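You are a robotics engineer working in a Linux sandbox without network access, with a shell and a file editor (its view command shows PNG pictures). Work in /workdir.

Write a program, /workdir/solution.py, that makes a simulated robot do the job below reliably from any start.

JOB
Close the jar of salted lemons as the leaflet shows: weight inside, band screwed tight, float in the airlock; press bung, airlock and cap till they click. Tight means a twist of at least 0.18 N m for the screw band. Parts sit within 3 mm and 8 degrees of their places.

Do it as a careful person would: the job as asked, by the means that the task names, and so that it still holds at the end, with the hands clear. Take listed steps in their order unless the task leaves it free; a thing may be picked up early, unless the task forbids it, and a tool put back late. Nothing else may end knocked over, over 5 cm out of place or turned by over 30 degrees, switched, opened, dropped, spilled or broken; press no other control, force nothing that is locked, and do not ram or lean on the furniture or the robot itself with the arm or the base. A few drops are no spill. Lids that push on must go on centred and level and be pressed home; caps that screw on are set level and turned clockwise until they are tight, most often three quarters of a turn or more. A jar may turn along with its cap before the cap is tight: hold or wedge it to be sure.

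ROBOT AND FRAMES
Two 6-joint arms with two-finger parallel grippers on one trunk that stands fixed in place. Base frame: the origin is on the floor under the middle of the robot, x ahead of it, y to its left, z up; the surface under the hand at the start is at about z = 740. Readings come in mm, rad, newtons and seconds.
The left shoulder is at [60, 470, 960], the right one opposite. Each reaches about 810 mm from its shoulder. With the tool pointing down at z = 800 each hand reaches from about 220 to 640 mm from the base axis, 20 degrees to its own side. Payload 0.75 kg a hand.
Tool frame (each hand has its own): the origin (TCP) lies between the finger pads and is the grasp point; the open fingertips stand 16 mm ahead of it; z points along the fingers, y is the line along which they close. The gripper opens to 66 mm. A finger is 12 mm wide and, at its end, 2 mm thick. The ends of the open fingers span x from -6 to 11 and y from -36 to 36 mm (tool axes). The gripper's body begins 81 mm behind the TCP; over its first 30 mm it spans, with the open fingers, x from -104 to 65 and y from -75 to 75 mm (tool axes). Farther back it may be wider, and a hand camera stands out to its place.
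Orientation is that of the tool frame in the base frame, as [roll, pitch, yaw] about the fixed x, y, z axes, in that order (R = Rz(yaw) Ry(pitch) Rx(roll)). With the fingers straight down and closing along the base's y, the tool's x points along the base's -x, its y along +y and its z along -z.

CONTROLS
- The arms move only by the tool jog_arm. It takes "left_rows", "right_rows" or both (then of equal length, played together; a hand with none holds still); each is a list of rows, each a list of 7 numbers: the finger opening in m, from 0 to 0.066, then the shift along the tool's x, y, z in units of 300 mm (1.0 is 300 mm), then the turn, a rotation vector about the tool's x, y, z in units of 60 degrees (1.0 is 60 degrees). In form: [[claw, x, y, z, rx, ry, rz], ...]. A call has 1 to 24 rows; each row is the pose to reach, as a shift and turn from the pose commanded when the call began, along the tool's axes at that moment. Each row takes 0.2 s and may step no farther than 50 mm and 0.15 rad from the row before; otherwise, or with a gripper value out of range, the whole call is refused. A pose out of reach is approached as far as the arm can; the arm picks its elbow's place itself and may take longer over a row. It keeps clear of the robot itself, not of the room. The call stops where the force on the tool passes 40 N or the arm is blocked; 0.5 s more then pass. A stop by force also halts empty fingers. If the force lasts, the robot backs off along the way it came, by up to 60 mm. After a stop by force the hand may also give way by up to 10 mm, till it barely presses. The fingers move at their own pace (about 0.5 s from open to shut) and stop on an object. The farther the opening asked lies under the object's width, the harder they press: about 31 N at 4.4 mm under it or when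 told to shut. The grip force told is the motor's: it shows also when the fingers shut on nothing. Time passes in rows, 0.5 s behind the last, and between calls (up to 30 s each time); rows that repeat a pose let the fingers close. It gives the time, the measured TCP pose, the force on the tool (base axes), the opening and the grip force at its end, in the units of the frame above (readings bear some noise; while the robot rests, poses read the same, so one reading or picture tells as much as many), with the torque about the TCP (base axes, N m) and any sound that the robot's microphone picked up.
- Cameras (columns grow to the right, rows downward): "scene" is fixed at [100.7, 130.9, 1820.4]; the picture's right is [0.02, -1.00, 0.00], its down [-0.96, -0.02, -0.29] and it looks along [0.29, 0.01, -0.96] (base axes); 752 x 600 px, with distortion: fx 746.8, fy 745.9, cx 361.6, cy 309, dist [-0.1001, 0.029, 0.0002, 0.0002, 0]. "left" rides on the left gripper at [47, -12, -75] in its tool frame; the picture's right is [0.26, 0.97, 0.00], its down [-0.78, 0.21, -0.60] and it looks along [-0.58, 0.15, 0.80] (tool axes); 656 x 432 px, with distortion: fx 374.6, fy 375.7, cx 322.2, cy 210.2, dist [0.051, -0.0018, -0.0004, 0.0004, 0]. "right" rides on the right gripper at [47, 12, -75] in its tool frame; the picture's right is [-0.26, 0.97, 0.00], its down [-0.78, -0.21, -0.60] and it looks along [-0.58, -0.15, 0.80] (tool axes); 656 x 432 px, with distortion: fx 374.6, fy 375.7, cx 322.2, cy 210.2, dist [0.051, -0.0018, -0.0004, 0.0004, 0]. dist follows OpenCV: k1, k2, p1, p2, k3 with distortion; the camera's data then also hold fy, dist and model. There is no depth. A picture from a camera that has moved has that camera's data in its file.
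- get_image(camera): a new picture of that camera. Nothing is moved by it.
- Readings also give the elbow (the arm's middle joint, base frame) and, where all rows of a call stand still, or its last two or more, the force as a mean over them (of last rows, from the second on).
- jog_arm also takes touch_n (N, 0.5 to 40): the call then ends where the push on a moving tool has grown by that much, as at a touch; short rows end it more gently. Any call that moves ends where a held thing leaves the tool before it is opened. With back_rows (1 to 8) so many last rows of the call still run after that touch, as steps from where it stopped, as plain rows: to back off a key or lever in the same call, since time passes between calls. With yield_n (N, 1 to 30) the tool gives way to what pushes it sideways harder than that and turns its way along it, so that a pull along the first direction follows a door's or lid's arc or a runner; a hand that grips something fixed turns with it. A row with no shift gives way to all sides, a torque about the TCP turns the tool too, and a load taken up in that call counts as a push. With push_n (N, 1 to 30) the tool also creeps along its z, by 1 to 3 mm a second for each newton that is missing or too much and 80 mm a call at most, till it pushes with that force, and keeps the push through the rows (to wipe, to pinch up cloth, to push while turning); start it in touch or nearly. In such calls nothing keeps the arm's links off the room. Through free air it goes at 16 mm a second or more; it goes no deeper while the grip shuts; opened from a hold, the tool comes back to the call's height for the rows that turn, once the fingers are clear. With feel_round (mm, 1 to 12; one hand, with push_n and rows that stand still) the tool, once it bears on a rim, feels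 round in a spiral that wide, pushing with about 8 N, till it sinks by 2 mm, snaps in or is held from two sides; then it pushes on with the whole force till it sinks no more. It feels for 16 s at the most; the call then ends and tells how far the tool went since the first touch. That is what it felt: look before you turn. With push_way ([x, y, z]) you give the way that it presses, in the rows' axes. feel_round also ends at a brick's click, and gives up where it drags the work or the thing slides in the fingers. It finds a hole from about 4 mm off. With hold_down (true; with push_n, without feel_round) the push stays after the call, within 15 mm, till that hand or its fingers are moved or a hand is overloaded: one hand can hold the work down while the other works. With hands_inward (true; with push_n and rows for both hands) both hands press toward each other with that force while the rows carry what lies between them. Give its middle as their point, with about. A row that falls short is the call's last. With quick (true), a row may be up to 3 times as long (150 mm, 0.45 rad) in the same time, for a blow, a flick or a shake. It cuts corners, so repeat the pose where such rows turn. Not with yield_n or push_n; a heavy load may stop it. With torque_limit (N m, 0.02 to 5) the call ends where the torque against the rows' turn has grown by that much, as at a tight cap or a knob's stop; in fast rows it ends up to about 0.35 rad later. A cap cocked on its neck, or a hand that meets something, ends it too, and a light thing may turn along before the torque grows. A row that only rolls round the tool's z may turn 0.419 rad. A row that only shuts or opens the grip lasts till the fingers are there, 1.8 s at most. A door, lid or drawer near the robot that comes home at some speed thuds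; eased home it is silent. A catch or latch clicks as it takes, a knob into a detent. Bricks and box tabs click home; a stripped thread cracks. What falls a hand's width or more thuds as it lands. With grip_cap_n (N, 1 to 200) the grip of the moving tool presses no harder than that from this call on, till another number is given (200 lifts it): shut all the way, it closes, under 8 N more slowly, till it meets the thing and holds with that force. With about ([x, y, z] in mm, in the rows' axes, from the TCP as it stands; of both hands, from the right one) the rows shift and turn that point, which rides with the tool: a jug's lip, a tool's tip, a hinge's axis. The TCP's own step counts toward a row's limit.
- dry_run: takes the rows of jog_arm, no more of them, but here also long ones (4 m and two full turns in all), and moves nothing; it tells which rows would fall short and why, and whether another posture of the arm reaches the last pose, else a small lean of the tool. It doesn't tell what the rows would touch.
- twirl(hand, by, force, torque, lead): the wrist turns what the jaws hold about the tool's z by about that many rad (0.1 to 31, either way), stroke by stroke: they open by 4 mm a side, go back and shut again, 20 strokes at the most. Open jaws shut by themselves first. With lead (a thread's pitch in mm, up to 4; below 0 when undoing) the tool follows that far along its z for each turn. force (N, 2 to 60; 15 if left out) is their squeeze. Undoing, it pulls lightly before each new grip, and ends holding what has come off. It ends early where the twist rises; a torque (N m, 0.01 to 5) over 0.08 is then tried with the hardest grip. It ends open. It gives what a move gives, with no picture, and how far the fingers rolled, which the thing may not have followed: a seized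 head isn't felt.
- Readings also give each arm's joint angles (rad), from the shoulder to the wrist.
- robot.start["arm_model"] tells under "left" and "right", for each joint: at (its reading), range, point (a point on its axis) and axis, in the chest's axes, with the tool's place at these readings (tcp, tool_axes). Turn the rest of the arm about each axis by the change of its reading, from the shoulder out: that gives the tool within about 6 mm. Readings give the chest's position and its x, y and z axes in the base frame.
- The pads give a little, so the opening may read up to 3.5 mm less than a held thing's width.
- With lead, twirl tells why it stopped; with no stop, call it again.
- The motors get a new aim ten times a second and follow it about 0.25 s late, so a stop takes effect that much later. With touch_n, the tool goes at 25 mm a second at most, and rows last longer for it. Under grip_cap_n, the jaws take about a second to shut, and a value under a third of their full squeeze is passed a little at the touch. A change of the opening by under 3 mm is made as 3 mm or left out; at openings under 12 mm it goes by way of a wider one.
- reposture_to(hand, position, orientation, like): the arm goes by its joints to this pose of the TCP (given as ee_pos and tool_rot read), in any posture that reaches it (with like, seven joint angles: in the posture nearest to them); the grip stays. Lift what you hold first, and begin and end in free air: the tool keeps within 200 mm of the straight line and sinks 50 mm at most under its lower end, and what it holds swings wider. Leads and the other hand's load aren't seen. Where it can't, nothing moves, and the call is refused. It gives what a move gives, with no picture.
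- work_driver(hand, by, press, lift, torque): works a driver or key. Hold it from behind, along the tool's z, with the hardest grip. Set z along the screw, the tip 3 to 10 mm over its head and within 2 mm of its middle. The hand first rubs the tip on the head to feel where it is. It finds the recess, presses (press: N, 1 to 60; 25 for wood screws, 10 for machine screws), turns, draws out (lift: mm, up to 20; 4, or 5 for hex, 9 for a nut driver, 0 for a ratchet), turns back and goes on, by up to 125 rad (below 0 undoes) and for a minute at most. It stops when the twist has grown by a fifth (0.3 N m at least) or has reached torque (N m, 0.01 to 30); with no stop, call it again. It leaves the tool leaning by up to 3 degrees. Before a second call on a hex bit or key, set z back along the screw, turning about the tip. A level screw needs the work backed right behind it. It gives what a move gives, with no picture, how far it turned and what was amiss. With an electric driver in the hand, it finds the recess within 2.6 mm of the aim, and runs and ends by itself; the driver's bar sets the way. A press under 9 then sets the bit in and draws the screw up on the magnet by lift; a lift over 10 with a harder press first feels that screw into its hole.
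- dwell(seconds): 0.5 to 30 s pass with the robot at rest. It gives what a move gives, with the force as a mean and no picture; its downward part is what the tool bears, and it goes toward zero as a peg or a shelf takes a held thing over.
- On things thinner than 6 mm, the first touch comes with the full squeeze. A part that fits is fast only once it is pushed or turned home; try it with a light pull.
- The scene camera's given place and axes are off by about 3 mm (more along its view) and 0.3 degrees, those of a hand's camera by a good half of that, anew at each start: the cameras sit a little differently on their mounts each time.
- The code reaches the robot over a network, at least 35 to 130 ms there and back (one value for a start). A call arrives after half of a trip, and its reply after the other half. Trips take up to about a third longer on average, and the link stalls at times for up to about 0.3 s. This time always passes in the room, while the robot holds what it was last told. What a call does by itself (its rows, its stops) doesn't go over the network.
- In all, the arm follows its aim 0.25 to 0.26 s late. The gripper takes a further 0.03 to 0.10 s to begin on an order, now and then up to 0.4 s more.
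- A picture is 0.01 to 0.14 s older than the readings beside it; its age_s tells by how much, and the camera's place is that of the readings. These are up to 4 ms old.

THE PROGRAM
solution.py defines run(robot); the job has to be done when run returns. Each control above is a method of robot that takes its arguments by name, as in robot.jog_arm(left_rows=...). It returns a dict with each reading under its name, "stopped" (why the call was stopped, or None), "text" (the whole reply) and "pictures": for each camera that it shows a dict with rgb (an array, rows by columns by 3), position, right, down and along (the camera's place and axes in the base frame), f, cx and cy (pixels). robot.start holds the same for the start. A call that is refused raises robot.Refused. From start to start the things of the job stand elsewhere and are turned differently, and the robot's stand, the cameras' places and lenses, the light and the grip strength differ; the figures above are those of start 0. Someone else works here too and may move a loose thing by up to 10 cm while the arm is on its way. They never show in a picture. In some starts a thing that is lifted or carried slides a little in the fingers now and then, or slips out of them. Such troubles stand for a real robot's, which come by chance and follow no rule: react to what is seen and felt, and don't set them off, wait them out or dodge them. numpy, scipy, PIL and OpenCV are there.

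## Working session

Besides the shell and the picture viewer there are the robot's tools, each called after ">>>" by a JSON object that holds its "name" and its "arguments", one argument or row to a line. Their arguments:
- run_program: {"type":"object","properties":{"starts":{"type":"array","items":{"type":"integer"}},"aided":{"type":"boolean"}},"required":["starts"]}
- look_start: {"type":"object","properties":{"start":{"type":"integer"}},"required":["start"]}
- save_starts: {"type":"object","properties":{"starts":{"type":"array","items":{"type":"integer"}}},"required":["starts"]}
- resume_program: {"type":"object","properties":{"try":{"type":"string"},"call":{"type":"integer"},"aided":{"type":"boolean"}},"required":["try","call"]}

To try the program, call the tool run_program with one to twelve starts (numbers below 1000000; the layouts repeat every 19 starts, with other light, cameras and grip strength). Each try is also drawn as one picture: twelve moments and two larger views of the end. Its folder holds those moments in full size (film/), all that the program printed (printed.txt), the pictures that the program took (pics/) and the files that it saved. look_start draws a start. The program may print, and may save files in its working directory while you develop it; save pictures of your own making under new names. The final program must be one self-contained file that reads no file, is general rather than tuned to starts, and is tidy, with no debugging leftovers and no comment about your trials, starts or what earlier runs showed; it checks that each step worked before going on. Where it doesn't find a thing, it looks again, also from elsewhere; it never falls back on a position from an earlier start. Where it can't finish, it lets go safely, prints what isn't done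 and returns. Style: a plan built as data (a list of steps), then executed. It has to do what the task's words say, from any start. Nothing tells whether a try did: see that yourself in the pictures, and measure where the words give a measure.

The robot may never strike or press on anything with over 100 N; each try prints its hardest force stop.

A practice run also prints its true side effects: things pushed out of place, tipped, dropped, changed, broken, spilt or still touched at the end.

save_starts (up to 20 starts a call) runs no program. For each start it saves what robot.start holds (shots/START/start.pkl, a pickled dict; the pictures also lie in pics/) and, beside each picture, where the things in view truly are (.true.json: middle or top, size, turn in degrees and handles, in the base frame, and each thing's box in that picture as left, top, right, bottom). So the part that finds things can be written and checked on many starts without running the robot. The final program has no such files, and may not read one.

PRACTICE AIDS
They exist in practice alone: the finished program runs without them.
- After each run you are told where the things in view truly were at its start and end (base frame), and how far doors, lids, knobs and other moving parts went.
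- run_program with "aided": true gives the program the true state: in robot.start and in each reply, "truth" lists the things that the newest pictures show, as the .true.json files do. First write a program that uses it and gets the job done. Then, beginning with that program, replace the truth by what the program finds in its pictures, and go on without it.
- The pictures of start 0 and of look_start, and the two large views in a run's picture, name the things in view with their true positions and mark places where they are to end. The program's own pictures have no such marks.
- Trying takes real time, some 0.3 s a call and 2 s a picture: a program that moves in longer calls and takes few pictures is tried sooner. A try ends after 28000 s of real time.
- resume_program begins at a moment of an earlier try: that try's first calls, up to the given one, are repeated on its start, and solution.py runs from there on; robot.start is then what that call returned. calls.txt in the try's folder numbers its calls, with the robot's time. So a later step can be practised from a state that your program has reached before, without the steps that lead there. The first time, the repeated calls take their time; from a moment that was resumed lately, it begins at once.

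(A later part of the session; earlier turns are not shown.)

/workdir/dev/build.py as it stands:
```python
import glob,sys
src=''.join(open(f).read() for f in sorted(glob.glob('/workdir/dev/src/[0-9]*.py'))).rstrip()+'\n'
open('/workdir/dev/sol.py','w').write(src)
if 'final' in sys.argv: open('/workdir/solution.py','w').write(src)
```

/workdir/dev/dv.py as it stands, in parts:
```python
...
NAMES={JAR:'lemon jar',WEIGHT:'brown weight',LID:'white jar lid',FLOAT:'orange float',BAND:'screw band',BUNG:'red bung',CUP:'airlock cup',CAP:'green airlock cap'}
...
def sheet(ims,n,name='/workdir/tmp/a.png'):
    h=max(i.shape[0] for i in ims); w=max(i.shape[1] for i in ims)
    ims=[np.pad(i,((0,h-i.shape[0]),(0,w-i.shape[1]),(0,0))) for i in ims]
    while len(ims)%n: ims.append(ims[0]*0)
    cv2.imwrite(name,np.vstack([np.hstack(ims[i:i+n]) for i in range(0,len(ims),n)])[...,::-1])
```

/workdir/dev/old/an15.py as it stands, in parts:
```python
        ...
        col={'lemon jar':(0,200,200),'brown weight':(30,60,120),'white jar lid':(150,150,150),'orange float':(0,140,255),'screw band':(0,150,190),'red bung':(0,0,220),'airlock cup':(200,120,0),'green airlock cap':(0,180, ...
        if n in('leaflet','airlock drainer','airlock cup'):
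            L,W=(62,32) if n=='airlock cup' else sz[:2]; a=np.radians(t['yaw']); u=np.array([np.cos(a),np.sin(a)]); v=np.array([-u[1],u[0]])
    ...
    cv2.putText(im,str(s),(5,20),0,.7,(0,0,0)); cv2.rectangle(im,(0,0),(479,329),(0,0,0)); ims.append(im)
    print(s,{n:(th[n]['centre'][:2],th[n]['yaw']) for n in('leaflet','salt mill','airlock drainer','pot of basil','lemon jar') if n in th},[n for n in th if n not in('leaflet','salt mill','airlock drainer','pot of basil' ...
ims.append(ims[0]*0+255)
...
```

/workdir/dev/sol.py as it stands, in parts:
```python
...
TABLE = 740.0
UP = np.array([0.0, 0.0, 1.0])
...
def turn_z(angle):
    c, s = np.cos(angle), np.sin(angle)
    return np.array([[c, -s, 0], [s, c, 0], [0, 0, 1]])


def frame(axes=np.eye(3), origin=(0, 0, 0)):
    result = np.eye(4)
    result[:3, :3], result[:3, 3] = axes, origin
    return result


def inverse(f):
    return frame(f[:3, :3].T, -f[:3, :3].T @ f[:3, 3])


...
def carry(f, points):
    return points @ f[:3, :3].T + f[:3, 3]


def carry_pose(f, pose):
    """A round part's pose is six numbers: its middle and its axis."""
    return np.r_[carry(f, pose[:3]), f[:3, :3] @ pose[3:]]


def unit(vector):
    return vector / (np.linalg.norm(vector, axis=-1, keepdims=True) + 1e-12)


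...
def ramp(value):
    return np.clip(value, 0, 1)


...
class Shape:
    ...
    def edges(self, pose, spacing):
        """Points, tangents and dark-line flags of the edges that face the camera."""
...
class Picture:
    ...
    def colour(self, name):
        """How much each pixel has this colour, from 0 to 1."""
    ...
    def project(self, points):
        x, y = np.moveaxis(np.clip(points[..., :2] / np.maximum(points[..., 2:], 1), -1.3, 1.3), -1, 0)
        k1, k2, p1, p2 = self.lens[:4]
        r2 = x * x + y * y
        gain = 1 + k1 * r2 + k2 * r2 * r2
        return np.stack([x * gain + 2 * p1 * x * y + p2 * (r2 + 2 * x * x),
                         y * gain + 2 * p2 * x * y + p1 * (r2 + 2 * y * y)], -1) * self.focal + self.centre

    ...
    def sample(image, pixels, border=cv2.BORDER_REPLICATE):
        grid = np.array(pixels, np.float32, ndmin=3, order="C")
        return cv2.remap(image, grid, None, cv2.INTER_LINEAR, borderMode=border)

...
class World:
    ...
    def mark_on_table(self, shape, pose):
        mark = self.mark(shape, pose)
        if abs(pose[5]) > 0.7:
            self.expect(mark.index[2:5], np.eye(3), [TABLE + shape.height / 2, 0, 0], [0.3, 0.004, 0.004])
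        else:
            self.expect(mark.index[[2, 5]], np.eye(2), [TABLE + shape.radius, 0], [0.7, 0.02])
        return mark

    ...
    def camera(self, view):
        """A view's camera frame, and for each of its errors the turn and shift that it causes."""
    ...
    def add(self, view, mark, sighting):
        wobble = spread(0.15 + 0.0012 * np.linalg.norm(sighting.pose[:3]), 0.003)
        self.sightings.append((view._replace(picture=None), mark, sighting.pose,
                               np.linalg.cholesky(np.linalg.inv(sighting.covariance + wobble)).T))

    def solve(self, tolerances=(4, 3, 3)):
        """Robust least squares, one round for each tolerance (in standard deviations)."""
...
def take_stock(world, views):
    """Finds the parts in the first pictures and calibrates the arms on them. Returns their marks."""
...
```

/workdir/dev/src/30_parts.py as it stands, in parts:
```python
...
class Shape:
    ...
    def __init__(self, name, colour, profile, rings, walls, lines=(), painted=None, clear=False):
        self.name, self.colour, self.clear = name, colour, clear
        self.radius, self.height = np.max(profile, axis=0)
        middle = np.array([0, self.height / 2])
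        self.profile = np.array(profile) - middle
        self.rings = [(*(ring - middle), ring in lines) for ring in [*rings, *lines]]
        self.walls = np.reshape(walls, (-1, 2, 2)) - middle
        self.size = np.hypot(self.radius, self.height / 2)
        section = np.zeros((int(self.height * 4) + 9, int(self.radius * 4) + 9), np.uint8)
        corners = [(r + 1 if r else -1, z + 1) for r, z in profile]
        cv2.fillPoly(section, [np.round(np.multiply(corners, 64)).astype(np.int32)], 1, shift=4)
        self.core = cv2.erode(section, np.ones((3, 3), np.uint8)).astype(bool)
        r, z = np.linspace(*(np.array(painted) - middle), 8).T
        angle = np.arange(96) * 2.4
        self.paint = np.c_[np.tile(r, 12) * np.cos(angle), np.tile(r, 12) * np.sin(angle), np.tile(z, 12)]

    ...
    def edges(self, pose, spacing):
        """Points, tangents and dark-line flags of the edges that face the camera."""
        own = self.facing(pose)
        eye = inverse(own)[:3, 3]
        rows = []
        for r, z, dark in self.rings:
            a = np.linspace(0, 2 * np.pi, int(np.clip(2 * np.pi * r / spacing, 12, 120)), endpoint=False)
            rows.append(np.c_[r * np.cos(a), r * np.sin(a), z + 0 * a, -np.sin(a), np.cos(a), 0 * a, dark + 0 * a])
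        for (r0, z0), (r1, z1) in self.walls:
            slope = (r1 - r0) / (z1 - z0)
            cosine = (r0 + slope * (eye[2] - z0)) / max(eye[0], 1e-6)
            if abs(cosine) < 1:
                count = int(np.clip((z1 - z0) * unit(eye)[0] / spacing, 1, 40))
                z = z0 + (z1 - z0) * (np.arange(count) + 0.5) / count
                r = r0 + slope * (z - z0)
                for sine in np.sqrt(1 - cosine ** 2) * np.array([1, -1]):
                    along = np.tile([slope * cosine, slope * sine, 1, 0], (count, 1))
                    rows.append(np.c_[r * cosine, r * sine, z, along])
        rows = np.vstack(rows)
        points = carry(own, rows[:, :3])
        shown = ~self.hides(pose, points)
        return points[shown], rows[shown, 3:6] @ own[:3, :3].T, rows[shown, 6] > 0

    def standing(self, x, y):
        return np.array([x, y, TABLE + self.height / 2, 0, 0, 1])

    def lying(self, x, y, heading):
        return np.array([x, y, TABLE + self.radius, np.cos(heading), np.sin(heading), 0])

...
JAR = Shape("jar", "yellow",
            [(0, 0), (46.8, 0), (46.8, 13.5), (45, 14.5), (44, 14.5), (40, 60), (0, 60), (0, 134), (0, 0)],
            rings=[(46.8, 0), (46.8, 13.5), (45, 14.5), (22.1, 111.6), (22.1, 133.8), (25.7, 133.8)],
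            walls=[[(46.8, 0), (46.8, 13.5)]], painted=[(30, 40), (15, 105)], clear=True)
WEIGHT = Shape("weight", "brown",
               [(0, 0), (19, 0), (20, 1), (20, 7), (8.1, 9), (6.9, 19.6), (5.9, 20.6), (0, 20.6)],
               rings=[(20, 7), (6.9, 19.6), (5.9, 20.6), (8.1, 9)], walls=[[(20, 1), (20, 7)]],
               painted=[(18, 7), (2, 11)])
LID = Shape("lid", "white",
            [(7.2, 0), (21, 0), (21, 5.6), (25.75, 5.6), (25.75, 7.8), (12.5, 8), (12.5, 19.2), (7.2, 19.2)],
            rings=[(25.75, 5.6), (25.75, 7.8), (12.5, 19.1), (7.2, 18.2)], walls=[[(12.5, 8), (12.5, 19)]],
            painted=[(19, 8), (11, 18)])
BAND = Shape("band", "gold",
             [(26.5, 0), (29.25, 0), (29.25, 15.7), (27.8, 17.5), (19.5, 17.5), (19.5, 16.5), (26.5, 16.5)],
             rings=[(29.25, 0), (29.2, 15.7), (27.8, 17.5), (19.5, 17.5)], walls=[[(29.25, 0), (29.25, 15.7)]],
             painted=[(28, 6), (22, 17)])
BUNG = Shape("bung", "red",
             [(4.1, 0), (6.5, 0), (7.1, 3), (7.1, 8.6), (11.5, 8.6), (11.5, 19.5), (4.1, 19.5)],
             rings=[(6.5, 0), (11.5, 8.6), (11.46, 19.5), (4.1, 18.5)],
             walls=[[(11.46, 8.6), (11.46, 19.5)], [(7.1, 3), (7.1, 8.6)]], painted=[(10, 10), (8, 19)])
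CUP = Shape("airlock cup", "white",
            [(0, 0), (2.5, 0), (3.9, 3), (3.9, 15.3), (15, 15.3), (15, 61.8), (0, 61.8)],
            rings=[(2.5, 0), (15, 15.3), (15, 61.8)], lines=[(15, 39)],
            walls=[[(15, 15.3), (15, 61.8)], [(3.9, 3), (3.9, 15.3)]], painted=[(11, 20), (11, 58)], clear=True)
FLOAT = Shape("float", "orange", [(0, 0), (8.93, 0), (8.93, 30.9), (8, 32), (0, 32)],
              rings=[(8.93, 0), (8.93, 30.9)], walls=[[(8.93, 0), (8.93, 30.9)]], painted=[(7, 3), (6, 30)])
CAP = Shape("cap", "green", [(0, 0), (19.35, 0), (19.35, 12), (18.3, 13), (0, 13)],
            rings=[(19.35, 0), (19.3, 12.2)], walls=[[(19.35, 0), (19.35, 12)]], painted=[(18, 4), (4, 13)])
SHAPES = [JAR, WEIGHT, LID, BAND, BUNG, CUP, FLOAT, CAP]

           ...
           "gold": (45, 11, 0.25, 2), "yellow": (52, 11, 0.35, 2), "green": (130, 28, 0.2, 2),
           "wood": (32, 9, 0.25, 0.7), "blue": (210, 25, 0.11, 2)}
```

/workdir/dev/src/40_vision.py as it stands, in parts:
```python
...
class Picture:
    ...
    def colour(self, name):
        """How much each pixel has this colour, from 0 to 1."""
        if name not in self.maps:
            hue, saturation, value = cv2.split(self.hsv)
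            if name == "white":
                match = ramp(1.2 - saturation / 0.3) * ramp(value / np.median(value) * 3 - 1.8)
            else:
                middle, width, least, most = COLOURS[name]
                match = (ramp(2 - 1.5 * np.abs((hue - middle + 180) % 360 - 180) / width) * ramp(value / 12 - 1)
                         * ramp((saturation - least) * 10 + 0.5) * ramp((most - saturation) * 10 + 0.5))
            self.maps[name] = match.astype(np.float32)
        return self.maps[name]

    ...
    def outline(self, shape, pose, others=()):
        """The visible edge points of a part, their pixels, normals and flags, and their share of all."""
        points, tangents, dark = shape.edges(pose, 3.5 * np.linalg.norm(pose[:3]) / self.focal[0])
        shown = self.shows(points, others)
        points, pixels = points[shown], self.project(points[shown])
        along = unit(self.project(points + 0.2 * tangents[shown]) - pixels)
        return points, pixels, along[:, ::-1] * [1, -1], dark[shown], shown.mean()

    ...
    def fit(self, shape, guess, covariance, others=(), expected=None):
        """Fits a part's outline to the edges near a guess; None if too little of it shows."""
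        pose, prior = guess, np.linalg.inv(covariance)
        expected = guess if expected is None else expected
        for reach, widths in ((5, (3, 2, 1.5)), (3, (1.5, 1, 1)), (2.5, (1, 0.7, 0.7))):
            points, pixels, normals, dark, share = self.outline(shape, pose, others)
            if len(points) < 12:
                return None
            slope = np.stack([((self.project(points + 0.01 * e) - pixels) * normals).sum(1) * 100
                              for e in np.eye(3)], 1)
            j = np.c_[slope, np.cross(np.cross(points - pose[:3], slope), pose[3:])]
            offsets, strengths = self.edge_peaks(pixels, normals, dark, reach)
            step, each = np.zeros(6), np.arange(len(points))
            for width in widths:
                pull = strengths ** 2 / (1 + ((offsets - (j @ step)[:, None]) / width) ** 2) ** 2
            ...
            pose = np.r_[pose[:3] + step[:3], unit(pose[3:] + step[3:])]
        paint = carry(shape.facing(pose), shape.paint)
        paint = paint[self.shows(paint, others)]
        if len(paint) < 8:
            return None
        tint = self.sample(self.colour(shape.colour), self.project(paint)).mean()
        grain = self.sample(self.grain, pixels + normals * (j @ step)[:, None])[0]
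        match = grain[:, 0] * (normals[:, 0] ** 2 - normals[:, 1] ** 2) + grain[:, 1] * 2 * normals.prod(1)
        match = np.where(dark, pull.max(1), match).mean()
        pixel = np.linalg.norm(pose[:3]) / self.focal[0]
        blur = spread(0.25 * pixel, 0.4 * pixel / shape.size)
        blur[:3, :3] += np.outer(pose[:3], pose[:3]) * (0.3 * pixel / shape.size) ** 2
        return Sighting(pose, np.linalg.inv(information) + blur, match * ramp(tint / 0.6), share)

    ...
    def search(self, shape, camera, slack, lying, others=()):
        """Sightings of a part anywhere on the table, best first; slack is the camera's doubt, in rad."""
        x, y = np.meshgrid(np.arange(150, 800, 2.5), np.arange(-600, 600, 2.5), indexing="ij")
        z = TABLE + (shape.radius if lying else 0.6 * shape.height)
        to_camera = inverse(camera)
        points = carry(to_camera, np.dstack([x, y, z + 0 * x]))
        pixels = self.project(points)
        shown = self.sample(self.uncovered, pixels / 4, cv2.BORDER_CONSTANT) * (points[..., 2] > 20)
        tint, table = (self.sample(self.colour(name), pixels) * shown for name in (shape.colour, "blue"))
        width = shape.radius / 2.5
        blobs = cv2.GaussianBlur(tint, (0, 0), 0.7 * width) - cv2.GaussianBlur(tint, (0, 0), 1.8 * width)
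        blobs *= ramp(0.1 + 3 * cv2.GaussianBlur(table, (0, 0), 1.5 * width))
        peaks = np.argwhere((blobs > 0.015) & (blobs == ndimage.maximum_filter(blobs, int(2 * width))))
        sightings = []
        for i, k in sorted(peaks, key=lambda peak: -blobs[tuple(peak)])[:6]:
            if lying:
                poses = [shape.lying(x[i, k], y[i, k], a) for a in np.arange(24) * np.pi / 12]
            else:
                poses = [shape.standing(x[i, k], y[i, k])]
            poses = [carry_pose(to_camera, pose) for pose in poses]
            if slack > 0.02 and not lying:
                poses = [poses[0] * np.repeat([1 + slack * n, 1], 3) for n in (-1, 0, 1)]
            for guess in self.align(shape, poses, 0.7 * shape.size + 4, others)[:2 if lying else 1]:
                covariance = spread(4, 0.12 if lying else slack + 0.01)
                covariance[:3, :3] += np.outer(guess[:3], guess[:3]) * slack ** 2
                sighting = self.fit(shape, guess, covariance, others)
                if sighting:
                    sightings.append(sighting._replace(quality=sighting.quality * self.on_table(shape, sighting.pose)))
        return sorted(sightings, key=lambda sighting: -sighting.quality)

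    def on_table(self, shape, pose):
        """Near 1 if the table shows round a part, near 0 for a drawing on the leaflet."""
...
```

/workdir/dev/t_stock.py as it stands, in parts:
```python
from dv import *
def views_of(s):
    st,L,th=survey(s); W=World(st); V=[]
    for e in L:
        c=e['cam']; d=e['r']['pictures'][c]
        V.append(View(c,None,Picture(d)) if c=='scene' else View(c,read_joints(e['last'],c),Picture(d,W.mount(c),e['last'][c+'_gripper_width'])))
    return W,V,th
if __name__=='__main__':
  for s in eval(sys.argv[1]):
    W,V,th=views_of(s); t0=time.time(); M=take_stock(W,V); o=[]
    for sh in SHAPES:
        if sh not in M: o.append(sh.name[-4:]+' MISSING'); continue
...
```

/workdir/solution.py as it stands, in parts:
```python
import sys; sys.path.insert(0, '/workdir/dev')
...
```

View /workdir/tmp/a.png

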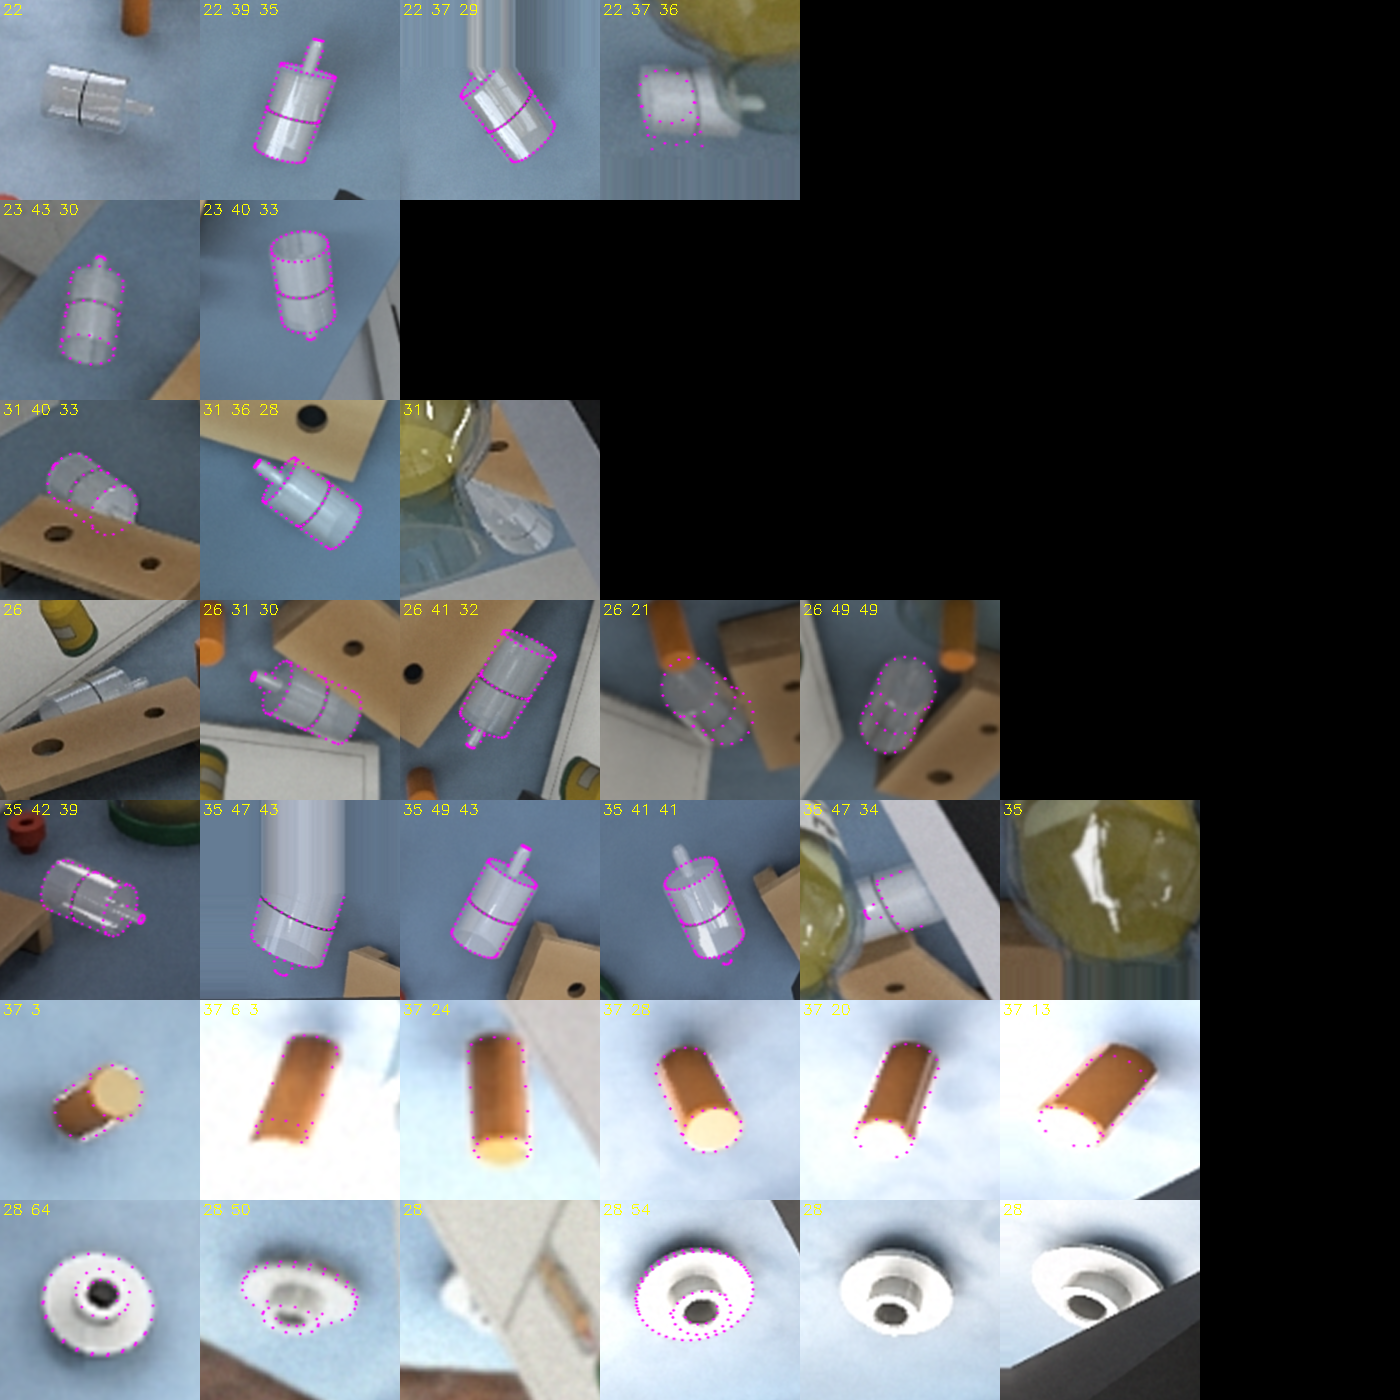

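```bash
cd /workdir/dev; python - <<'E'
import re
p='src/30_parts.py'; s=open(p).read()
s=s.replace('''        self.radius, self.height = np.max(profile, axis=0)
''','''        self.radius, self.height = np.max([*profile, *rings], axis=0)
''')
s=s.replace('''        self.rings = [(*(ring - middle), ring in lines) for ring in [*rings, *lines]]
''','''        self.rings = np.array([*lines, *rings]) - middle
        self.lines = len(lines)
''')
s=s.replace('"""Points, tangents and dark-line flags of the edges that face the camera."""','"""Points and tangents of the edges that face the camera, and the number of the edge of each."""')
s=s.replace('for r, z, dark in self.rings:','for n, (r, z) in enumerate(self.rings):').replace('0 * a, dark + 0 * a])','0 * a, n + 0 * a])')
s=s.replace('for (r0, z0), (r1, z1) in self.walls:','for n, ((r0, z0), (r1, z1)) in enumerate(self.walls, len(self.rings)):').replace('slope * sine, 1, 0]','slope * sine, 1, n]').replace('rows[shown, 6] > 0','rows[shown, 6].astype(int)')
s=s.replace("(45, 14.5), (44, 14.5), (40, 60), (0, 60), (0, 134), (0, 0)],","(45, 14.5), (44, 14.5), (44, 85), (21, 108), (0, 108)],").replace("(15, 105)], clear=True)","(15, 105)])")
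s=s.replace("SHAPES = [JAR, WEIGHT, LID, BAND, BUNG, CUP, FLOAT, CAP]","SHAPES = [JAR, BUNG, CAP, BAND, FLOAT, WEIGHT, LID, CUP]")
s=s.replace('"blue": (210','"table": (210')
open(p,'w').write(s)
p='src/40_vision.py'; s=open(p).read()
s=s.replace('"blue"','"table"')
s=s.replace('''            self.maps[name] = match''','''            if name == "table":
                match = np.maximum(match, ramp((self.rgb[..., 2] - 243.0) / 8))
            self.maps[name] = match''')
s=s.replace("points, tangents, dark = shape.edges","points, tangents, edge = shape.edges").replace("dark[shown], shown.mean()","edge[shown], shown.mean()").replace("normals and flags","normals and edge numbers")
s=s.replace('''            points, pixels, normals, dark, share = self.outline(shape, pose, others)
''','''            points, pixels, normals, edge, share = self.outline(shape, pose, others)
            dark = edge < shape.lines
''')
s=s.replace('''        match = np.where(dark, pull.max(1), match).mean()
''','''        match = np.average(np.where(dark, np.sqrt(pull.max(1)), match), weights=1 / (np.bincount(edge)[edge] + 6))
''')
s=s.replace('''                    sightings.append(sighting._replace(quality=sighting.quality * self.on_table(shape, sighting.pose)))
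''','''                    credit = self.on_table(shape, sighting.pose) * ramp(0.3 + sighting.shown)
                    sightings.append(sighting._replace(quality=sighting.quality * credit))
''')
open(p,'w').write(s)
E
cat > src/55_stock.py <<'E'
FAINT = 0.2  # sightings of a lower quality count for nothing


def on_the_table(shape, camera, pose):
    """The resting pose, in the base frame, that a sighting stands for."""
    middle, axis = np.split(carry_pose(camera, pose), 2)
    rest = shape.standing(0, 0) if abs(axis[2]) > 0.7 else shape.lying(0, 0, np.arctan2(axis[1], axis[0]))
    eye = camera[:3, 3]
    rest[:3] = eye + (middle - eye) * (rest[2] - eye[2]) / min(middle[2] - eye[2], -1)
    return rest


def agree(world, shape, found, gate, marks):
    """Marks a part at the free place that most of the (view, sightings) pairs bear out, or gives None."""
    placed = [[(s, on_the_table(shape, world.camera(view)[0], s.pose)) for s in sightings if s.quality > FAINT]
              for view, sightings in found]
    best, most = None, 0.04
    for sighting, pose in (pair for pairs in placed for pair in pairs):
        if any(np.linalg.norm((world.pose(m) - pose)[:2]) < m.shape.radius + 0.5 * shape.radius for m in marks):
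            continue
        backers = []
        for (view, _), pairs in zip(found, placed):
            near = [s for s, other in pairs
                    if np.linalg.norm(other[:3] - pose[:3]) < gate and other[3:] @ pose[3:] > 0.9]
            backers += [(view, s) for s in near[:1]]
        support = sum((s.quality - FAINT) ** 2 for _, s in backers) + 0.1 * (sighting.quality - FAINT) ** 2
        if support > most:
            best, most = (pose, backers), support
    if best is None:
        return None
    mark = world.mark_on_table(shape, best[0])
    for view, sighting in best[1]:
        world.add(view, mark, sighting)
    return mark


def in_view(world, view, marks):
    """Shapes and poses of the marks in a view's camera frame."""
    to_camera = inverse(world.camera(view)[0])
    return [(mark.shape, carry_pose(to_camera, world.pose(mark))) for mark in marks]


def find(world, shape, views, marks, lying):
    """Searches the table for a part in calibrated views, among the marks of the other parts."""
    found = [(view, view.picture.search(shape, world.camera(view)[0], 0.012, lying, in_view(world, view, marks)))
             for view in views]
    mark = agree(world, shape, found, 12, marks)
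    world.solve((12, 6, 3, 3))
    return mark


def calibrate(world, views):
    """Finds the standing parts in the first pictures and calibrates the arms on them. Returns their marks."""
    found = {shape: [(view, view.picture.search(shape, world.camera(view)[0],
                                                0.01 if view.camera == "scene" else 0.06, False))
                     for view in views] for shape in SHAPES if shape is not CUP}
    size, beliefs = len(world.state), len(world.priors)
    for gate in (70, 25, 12):
        world.state, world.priors, world.sightings = world.state[:size], world.priors[:beliefs], []
        marks = []
        for shape in found:
            marks += filter(None, [agree(world, shape, found[shape], gate, marks if gate < 20 else [])])
        world.solve(gate / 5 * np.array([8, 4, 2, 1, 1]))
        world.solve()
    return {mark.shape: mark for mark in marks}


E
python - <<'E'
p='/workdir/dev/t_stock.py'; s=open(p).read()
s=s.replace("if __name__","""def take_stock(W,V):
    M=calibrate(W,V)
    for sh in SHAPES:
        if sh not in M:
            m=find(W,sh,V,list(M.values()),sh is CUP)
            if m: M[sh]=m
    return M
if __name__""")
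open(p,'w').write(s)
E
python build.py; (python t_stock.py "range(19,28)" > /tmp/a.txt &  python t_stock.py "range(28,38)" > /tmp/b.txt; wait); cat /tmp/a.txt /tmp/b.txt
```

```text
19 jar 6(5,2) bung 3(2,3) cap 5(5,1) band 6(6,2) loat 5(7,2) ight 4(3,3) lid 2(6,3)  cup 1(2,3) chi 1.0 n>5: 3 9.5s
20 jar 4(1,1) bung 7(1,1) cap 3(-1,1) band 3(-1,1) loat 6(0,1) ight 6(0,0) lid 5(-0,1)  cup 3(1,0) chi 0.9 n>5: 1 8.7s
21 jar 4(-1,0) bung 2(1,-0) cap 6(-0,-1) band 4(-0,-2) loat 6(-0,-2) ight 5(1,-1) lid 4(0,-2)  cup 5(-1,-1) chi 1.2 n>5: 3 9.3s
22 jar 5(2,3) bung 3(3,0) cap 3(4,-1) band 3(4,-1) loat 3(4,0) ight 3(2,0) lid 5(4,0)  cup 3(4,0) chi 1.2 n>5: 3 9.4s
23 jar 4(-5,3) bung 6(-4,4) cap 4(0,3) band 4(-1,1) loat 6(-3,3) ight 4(-1,2) lid 4(-1,1)  cup 2(-5,4) chi 1.0 n>5: 2 9.1s
24 jar 6(2,-0) bung 4(2,-2) cap 5(1,-1) band 7(1,-2) loat 7(2,-2) ight 6(2,-2) lid 4(2,-2)  cup 6(2,-2) chi 1.0 n>5: 4 9.5s
25 jar 6(1,1) bung 4(0,2) cap 6(1,1) band 4(1,1) loat 5(0,0) ight 4(1,1) lid 7(0,1)  cup 5(1,1) chi 0.9 n>5: 2 9.2s
26 jar 5(-0,2) bung 6(-0,2) cap 4(0,2) band 6(1,2) loat 6(-1,2) ight 7(0,2) lid 6(-0,2)  cup 4(-1,2) chi 0.9 n>5: 1 9.3s
27 jar 5(2,2) bung 4(1,1) cap 4(3,3) band 7(2,2) loat 4(3,2) ight 6(2,1) lid 2(3,2)  cup 5(2,1) chi 1.0 n>5: 1 9.0s
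28 jar 5(-1,-1) bung 6(1,-2) cap 4(1,-3) band 7(-0,-1) loat 7(-0,-3) ight 6(0,-2) lid 3(-0,-4)  cup 4(1,-1) chi 1.0 n>5: 3 9.5s
29 jar 6(2,-5) bung 6(0,-4) cap 4(-3,-6) band 6(-1,-5) loat 6(-1,-7) ight 4(1,-4) lid 7(-2,-5)  cup 3(0,-2) chi 1.1 n>5: 3 9.1s
30 jar 5(2,-0) bung 4(3,1) cap 5(3,1) band 4(3,1) loat 3(4,-0) ight 4(4,0) lid 4(4,1)  cup 4(3,0) chi 1.1 n>5: 3 9.3s
31 jar 3(-0,-2) bung 4(0,-2) cap 7(-0,-2) band 4(-2,-2) loat 3(-1,-2) ight 3(0,-1) lid 2(-1,-2)  cup 2(-1,-2) chi 0.9 n>5: 1 9.5s
32 jar 4(2,-4) bung 2(1,-2) cap 5(2,-2) band 3(2,-3) loat 7(2,-3) ight 4(1,-2) lid 7(2,-3)  cup 6(2,-2) chi 1.0 n>5: 1 9.4s
33 jar 6(-1,-0) bung 4(-1,-1) cap 5(-0,-1) band 7(0,-1) loat 5(1,0) ight 2(-1,-1) lid 5(1,-1)  cup 5(-2,-1) chi 1.3 n>5: 2 9.7s
34 jar 3(4,0) bung 4(2,-0) cap 4(2,-1) band 4(2,-1) loat 5(2,-0) ight 2(2,-1) lid 2(2,-2)  cup 4(3,-1) chi 0.8 n>5: 2 9.4s
35 jar 5(-5,3) bung 5(-3,3) cap 4(-3,2) band 6(-3,2) loat 5(-3,3) ight 3(-3,3) lid 6(-3,3)  cup 4(-3,4) chi 1.1 n>5: 4 9.4s
36 jar 6(5,2) bung 7(4,3) cap 6(5,2) band 7(4,3) loat 5(4,3) ight 7(5,3) lid 6(5,3)  cup 3(-12,1) chi 0.8 n>5: 4 8.9s
37 jar 5(-1,1) bung 5(-2,0) cap 6(-3,-0) band 7(-2,0) loat 4(-1,-0) ight 4(-1,0) lid 7(-2,0)  cup 4(-2,-0) chi 0.9 n>5: 2 8.9s
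```

```bash
cd /workdir/dev; cat > t4.py <<'E'
from t_stock import *
CELL=4.
def heights(world,views,marks):
    x,y=np.meshgrid(np.arange(160,800,CELL),np.arange(-640,640,CELL),indexing='ij')
    levels=np.r_[2:40:4,40:300:12]
    free=np.zeros((len(levels),)+x.shape); seen=free.copy()
    for view in views:
        p=view.picture; C=inverse(world.camera(view)[0])
        depth=np.where(cv2.erode(p.colour('table'),np.ones((3,3)))>.6,9e3,0).astype(np.float32)
        for shape,pose in in_view(world,view,marks):
            if pose[2]>shape.size+20:
                hull=cv2.convexHull(p.project(shape.edges(pose,3)[0]).astype(np.int32))
                cv2.fillConvexPoly(depth,hull,pose[2]+shape.size); cv2.polylines(depth,[hull],True,pose[2]+shape.size,5)
        for k,z in enumerate(levels):
            P=carry(C,np.dstack([x,y,TABLE+z+0*x])); u=p.project(P)
            sh=(p.sample(p.uncovered,u/4,cv2.BORDER_CONSTANT)>.99)&(P[...,2]>20)
            seen[k]+=sh; free[k]+=sh&(cv2.remap(depth,u.astype(np.float32),None,0)>P[...,2])
    f=free>=1
    return np.where(f.any(0),levels[f.argmax(0)]-2,300),seen[0]
ims=[]
for s in eval(sys.argv[1]):
    W,V,th=views_of(s); M=take_stock(W,V); t0=time.time(); H,seen=heights(W,V,list(M.values())); print(time.time()-t0)
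    im=cv2.applyColorMap((np.sqrt(H/300)*255).astype(np.uint8),cv2.COLORMAP_JET)[...,::-1].copy(); im[H==0]=255; im[seen==0]//=2
    im=cv2.resize(im,None,fx=2,fy=2,interpolation=0)[::-1,::-1].copy(); P=lambda x,y:(int(640-(y+640)/2),int(320-(x-160)/2))
    for n,t in th.items():
        c=t['centre']; sz=t['size']
        if n in('leaflet','airlock drainer'):
            L,Wd=sz[:2]; a=np.radians(t['yaw']); u=np.array([np.cos(a),np.sin(a)]); v=np.array([-u[1],u[0]])
            cv2.polylines(im,[np.array([P(*(np.array(c[:2])+i*u*L/2+j*v*Wd/2)) for i,j in((1,1),(1,-1),(-1,-1),(-1,1))])],True,(0,0,0))
        elif n in NAMES.values() or n=='salt mill': cv2.circle(im,P(*c[:2]),int(sz[0]/4),(0,0,0),1)
    cv2.putText(im,str(s),(5,20),0,.7,(255,255,255)); ims.append(im)
sheet(ims,3)
E
rm -f ../tmp/a.png; python t4.py "(19,20,22,23,26,28,31,34,37)" | tail -1
```

```text
0.7858448028564453Traceback (most recent call last):
  File "/workdir/dev/t4.py", line 26, in <module>
    c=t['centre']; sz=t['size']
                      ~^^^^^^^^
KeyError: 'size'
```

```bash
cd /workdir/dev; sed -i "s/sz=t\['size'\]/sz=t.get('size')/" t4.py; python t4.py "(19,20,22,23,26,28,31,34,37)" | tail -1
```

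```text
0.780766487121582
```

View /workdir/tmp/a.png

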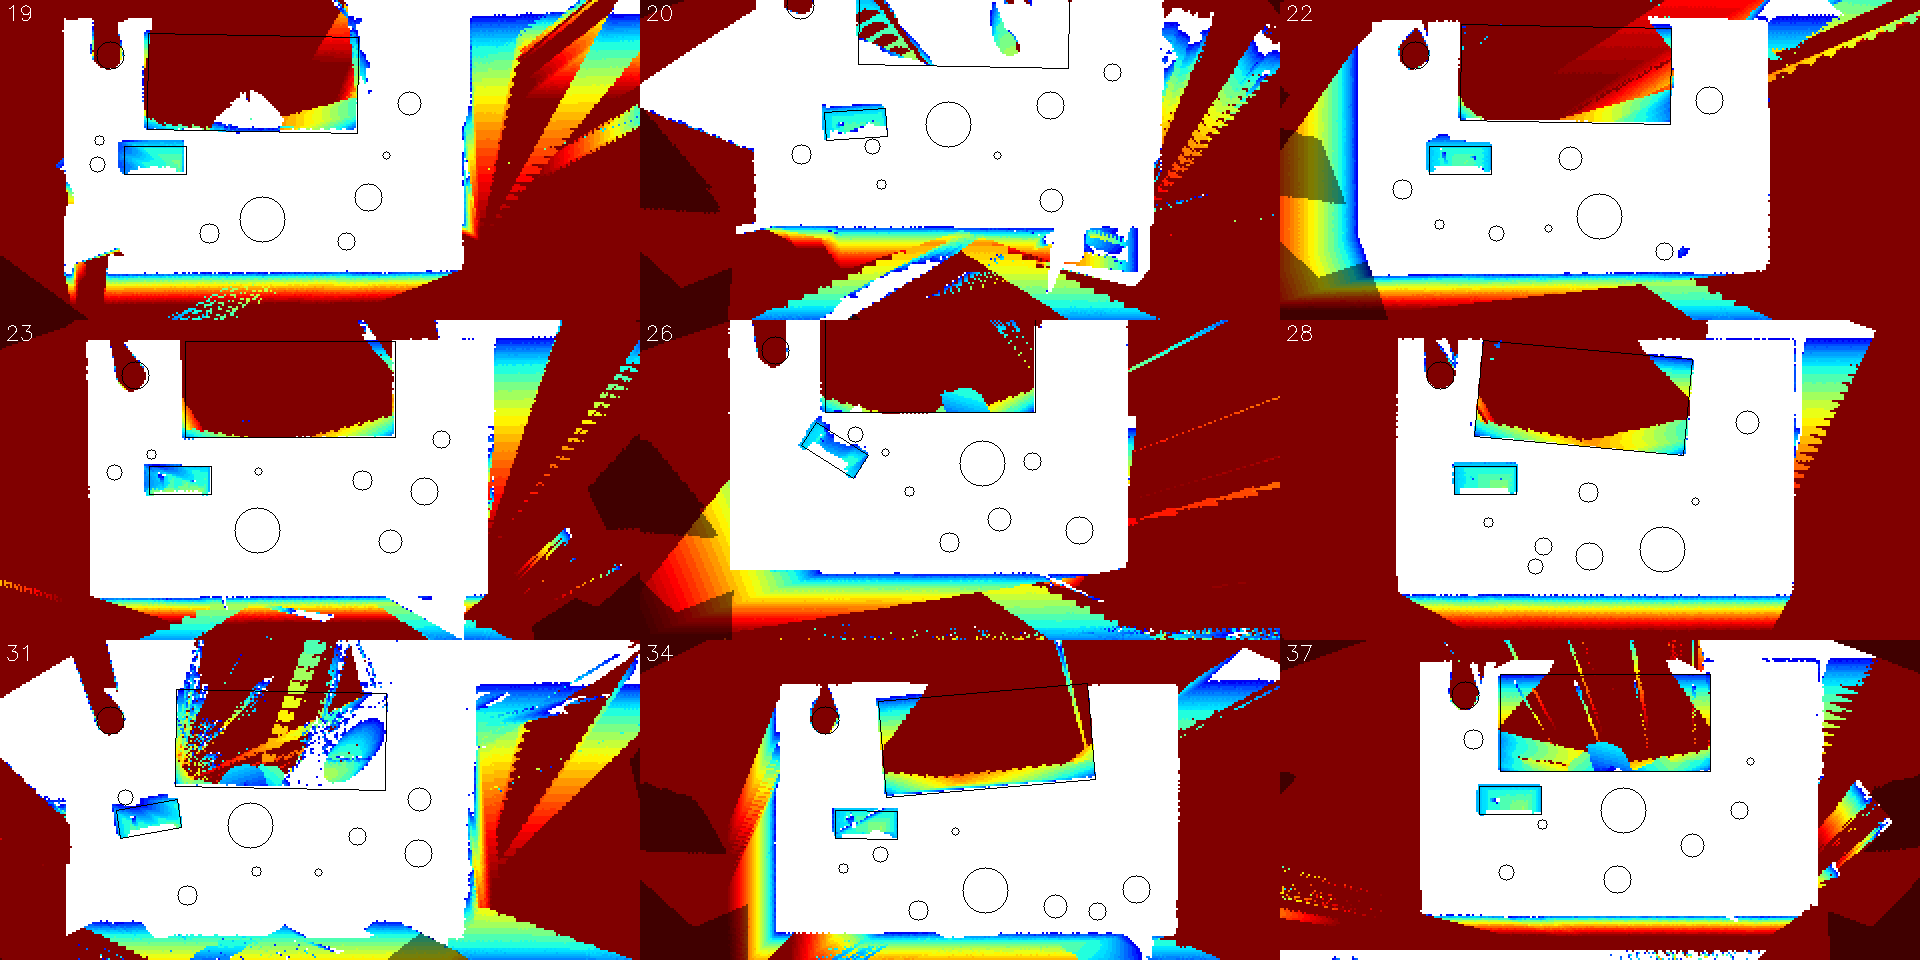

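```bash
cd /workdir; ls runs/010_start31 runs/010_start31/pics | head -40; head -5 runs/010_start31/calls.txt; df -h /workdir | tail -1; cd dev; cat > src/60_room.py <<'E'
# ---------------------------------------------------------------- what is in the way

# Colour, the height at which the outline is sought, its length and width, the turns tried (degrees),
# then the whole height, the margin to add and how far the front leans back over that height.
Furnishing = namedtuple("Furnishing", "colour level length width turns height margin slant")
FURNISHINGS = {"leaflet": Furnishing("warm", 0, 420, 193, range(-30, 31, 2), 267, 2, 130),
               "drainer": Furnishing("wood", 28, 124, 56, range(-90, 90, 3), 28, 1, 0),
               "salt mill": Furnishing("wood", 110, 44, 44, (0,), 182, 9, 0),
               "basil": Furnishing("green", 190, 130, 130, (0,), 255, 30, 0)}
CELL = 3.0
GRID = np.dstack(np.meshgrid(np.arange(150, 900, CELL), np.arange(-750, 600, CELL), indexing="ij"))


def level_map(world, views, colour, height):
    """The mean of a colour over the views, on a level plane, and how many views show each cell."""
    total = count = 0
    for view in views:
        picture = view.picture
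        points = carry(inverse(world.camera(view)[0]), np.dstack([GRID, np.full(GRID.shape[:2], TABLE + height)]))
        pixels = picture.project(points)
        shown = picture.sample(picture.uncovered, pixels / 4, cv2.BORDER_CONSTANT) * (points[..., 2] > 20)
        total, count = total + shown * picture.sample(picture.colour(colour), pixels), count + shown
    return total / np.maximum(count, 1.5), count


def find_block(world, views, thing):
    """A furnishing as rows (a, b, c, d) of the planes a x + b y + c z = d round it, or None."""
    tint = level_map(world, views, thing.colour, thing.level)[0].astype(np.float32)
    span = int(np.hypot(thing.length, thing.width) / 2 / CELL) + 6
    around = np.dstack(np.mgrid[-span:span + 1, -span:span + 1]) * CELL
    best = (0.0,)
    for angle in np.radians(thing.turns):
        outside = (np.abs(around @ turn_z(angle)[:2, :2]) - [thing.width / 2, thing.length / 2]).max(2)
        kernel = -outside * np.exp(-(outside / 7) ** 2)
        inner, outer = np.maximum(kernel, 0), np.maximum(-kernel, 0)
        score = cv2.filter2D(tint, -1, inner / inner.sum() - outer / outer.sum(), borderType=cv2.BORDER_REPLICATE)
        score += 0.3 * cv2.filter2D(tint, -1, (outside < 0) / np.sum(outside < 0))
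        if score.max() > best[0]:
            best = score.max(), angle, GRID[np.unravel_index(score.argmax(), score.shape)]
    if best[0] < 0.3:
        return None
    place = frame(turn_z(best[1]), [*best[2], TABLE])
    normals = unit(np.array([(-1, 0, thing.slant / thing.height), (1, 0, 0), (0, 1, 0), (0, -1, 0), UP]))
    points = np.array([(-thing.width, 0, 0), (thing.width, 0, 0), (0, thing.length, 0), (0, -thing.length, 0),
                       (0, 0, 2 * thing.height)]) / 2
    normals = normals @ place[:3, :3].T
    return np.c_[normals, (normals * carry(place, points)).sum(1) + thing.margin]


E
python - <<'E'
p='src/40_vision.py'; s=open(p).read()
s=s.replace('''            else:
                middle, width''','''            elif name == "warm":
                match = ramp(1 - (self.log[..., 2] - self.log[..., 0]) / 0.35)
            else:
                middle, width''')
open(p,'w').write(s)
E
python build.py; cat > t5.py <<'E'
from t_stock import *
import itertools
ims=[]
for s in eval(sys.argv[1]):
    W,V,th=views_of(s); M=take_stock(W,V); t0=time.time(); o=[]; off=np.median([W.pose(M[a])[:3]-th[NAMES[a]]['centre'] for a in M],0)[:2]
    im=V[0].picture.rgb.copy()
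    for n,tn in (('leaflet','leaflet'),('drainer','airlock drainer'),('salt mill','salt mill'),('basil','pot of basil')):
        B=find_block(W,V,FURNISHINGS[n])
        if B is None: o.append(n+' none'); continue
        P=np.vstack([B,[0,0,-1,-740]]); cs={k:np.linalg.solve(P[list(k),:3],P[list(k),3]) for k in itertools.product((0,1),(2,3),(4,5))}
        c=np.mean([v for k,v in cs.items() if k[2]==5],0)[:2]; t=th.get(tn)
        o.append('%s %s %s'%(n,(c-off-t['centre'][:2]).round() if t else c,round((np.degrees(np.arctan2(B[1,1],B[1,0]))-t['yaw'])%180-90) if t and n in('leaflet','drainer') else ''))
        for a,b in itertools.combinations(cs,2):
            if sum(x!=y for x,y in zip(a,b))==1: cv2.polylines(im,[V[0].picture.project(carry(inverse(W.camera(V[0])[0]),np.linspace(cs[a],cs[b],8))).round().astype(np.int32)],False,(255,0,255))
    print(s,*o,'%.1fs'%(time.time()-t0),flush=True)
    if s in(21,26): cv2.imwrite(f'/tmp/o{s}.png',im[...,::-1])
E
(python t5.py "range(19,28)" > /tmp/a.txt &  python t5.py "range(28,38)" > /tmp/b.txt; wait); cat /tmp/a.txt /tmp/b.txt; python -c "
import cv2,numpy as np
cv2.imwrite('/workdir/tmp/a.png',np.hstack([cv2.imread('/tmp/o%d.png'%s)[100:520] for s in(21,26)]))"
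```

```text
runs/010_start31:
calls.txt
film
film.png
log.pkl
pics
printed.txt
solution.py
start.pkl

runs/010_start31/pics:
000_left.json
000_left.png
000_right.json
000_right.png
000_scene.json
000_scene.png
003_scene.json
003_scene.png
005_left.json
005_left.png
007_left.json
007_left.png
009_left.json
009_left.png
012_left.json
012_left.png
015_right.json
015_right.png
017_right.json
017_right.png
020_right.json
020_right.png
022_right.json
022_right.png
1 1.6 s reposture_to
2 3.6 s reposture_to
3 3.7 s get_image
4 5.0 s reposture_to
5 5.1 s get_image
/dev/vda        252G  2.2G   80G   3% /
19 leaflet [-482.   38.] 1 drainer [-5. -2.] 3 salt mill [-41.   1.]  basil [-434.  -92.]  1.1s
20 leaflet [-512.   40.] 1 drainer [-2. -2.] -1 salt mill [-61.  -9.]  basil none 1.2s
21 leaflet [ 3. -1.] 0 drainer [-2. -1.] 0 salt mill [-92.   2.]  basil none 1.2s
22 leaflet [-1.  1.] 1 drainer [-4. -1.] 3 salt mill [ 74. -70.]  basil [-415.  317.]  1.2s
23 leaflet [1. 0.] 0 drainer [-4. -1.] 0 salt mill [23. 23.]  basil none 1.4s
24 leaflet [-1. -2.] -1 drainer [-2. -0.] 0 salt mill [-35.  -0.]  basil [-20.   6.]  1.3s
25 leaflet [ 2. -1.] 0 drainer [-3. -2.] 3 salt mill [33. 40.]  basil none 1.3s
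26 leaflet [0. 1.] 0 drainer [-2.  0.] 2 salt mill [-116.   -9.]  basil [-464.  327.]  1.2s
27 leaflet [-1.  0.] 0 drainer [-2. -4.] 0 salt mill [-26.  -1.]  basil [-380. -175.]  1.3s
28 leaflet [ 1. -1.] -1 drainer [-0.  0.] 0 salt mill [-12.  -3.]  basil [-426. -165.]  1.1s
29 leaflet [ 0. -1.] 0 drainer [-2. -2.] 0 salt mill [-53.  -8.]  basil none 1.2s
30 leaflet [2. 1.] 1 drainer [-3. -1.] 0 salt mill [-258.  -55.]  basil [-378.  -13.]  1.3s
31 leaflet [ 0. -1.] -1 drainer [-7. -4.] -1 salt mill [74. 71.]  basil none 1.2s
32 leaflet [ 1. -2.] 1 drainer [-3.  1.] 0 salt mill [24.  4.]  basil [-372. -170.]  1.2s
33 leaflet [-2.  2.] 0 drainer [-4. -3.] 1 salt mill [9. 4.]  basil [-21.  25.]  1.3s
34 leaflet [2. 1.] -1 drainer [-0.  0.] -2 salt mill [ 36. -11.]  basil [-411.   34.]  1.2s
35 leaflet [-1. -1.] 0 drainer [-4. -1.] 3 salt mill [-40.  -4.]  basil [-442.  161.]  1.3s
36 leaflet [-479. -179.] 1 drainer [-3. -1.] 0 salt mill [27. 20.]  basil [-30.  29.]  1.2s
37 leaflet [ 0. -1.] 0 drainer [-1. -0.] 0 salt mill [-10.  -0.]  basil none 1.1s
```

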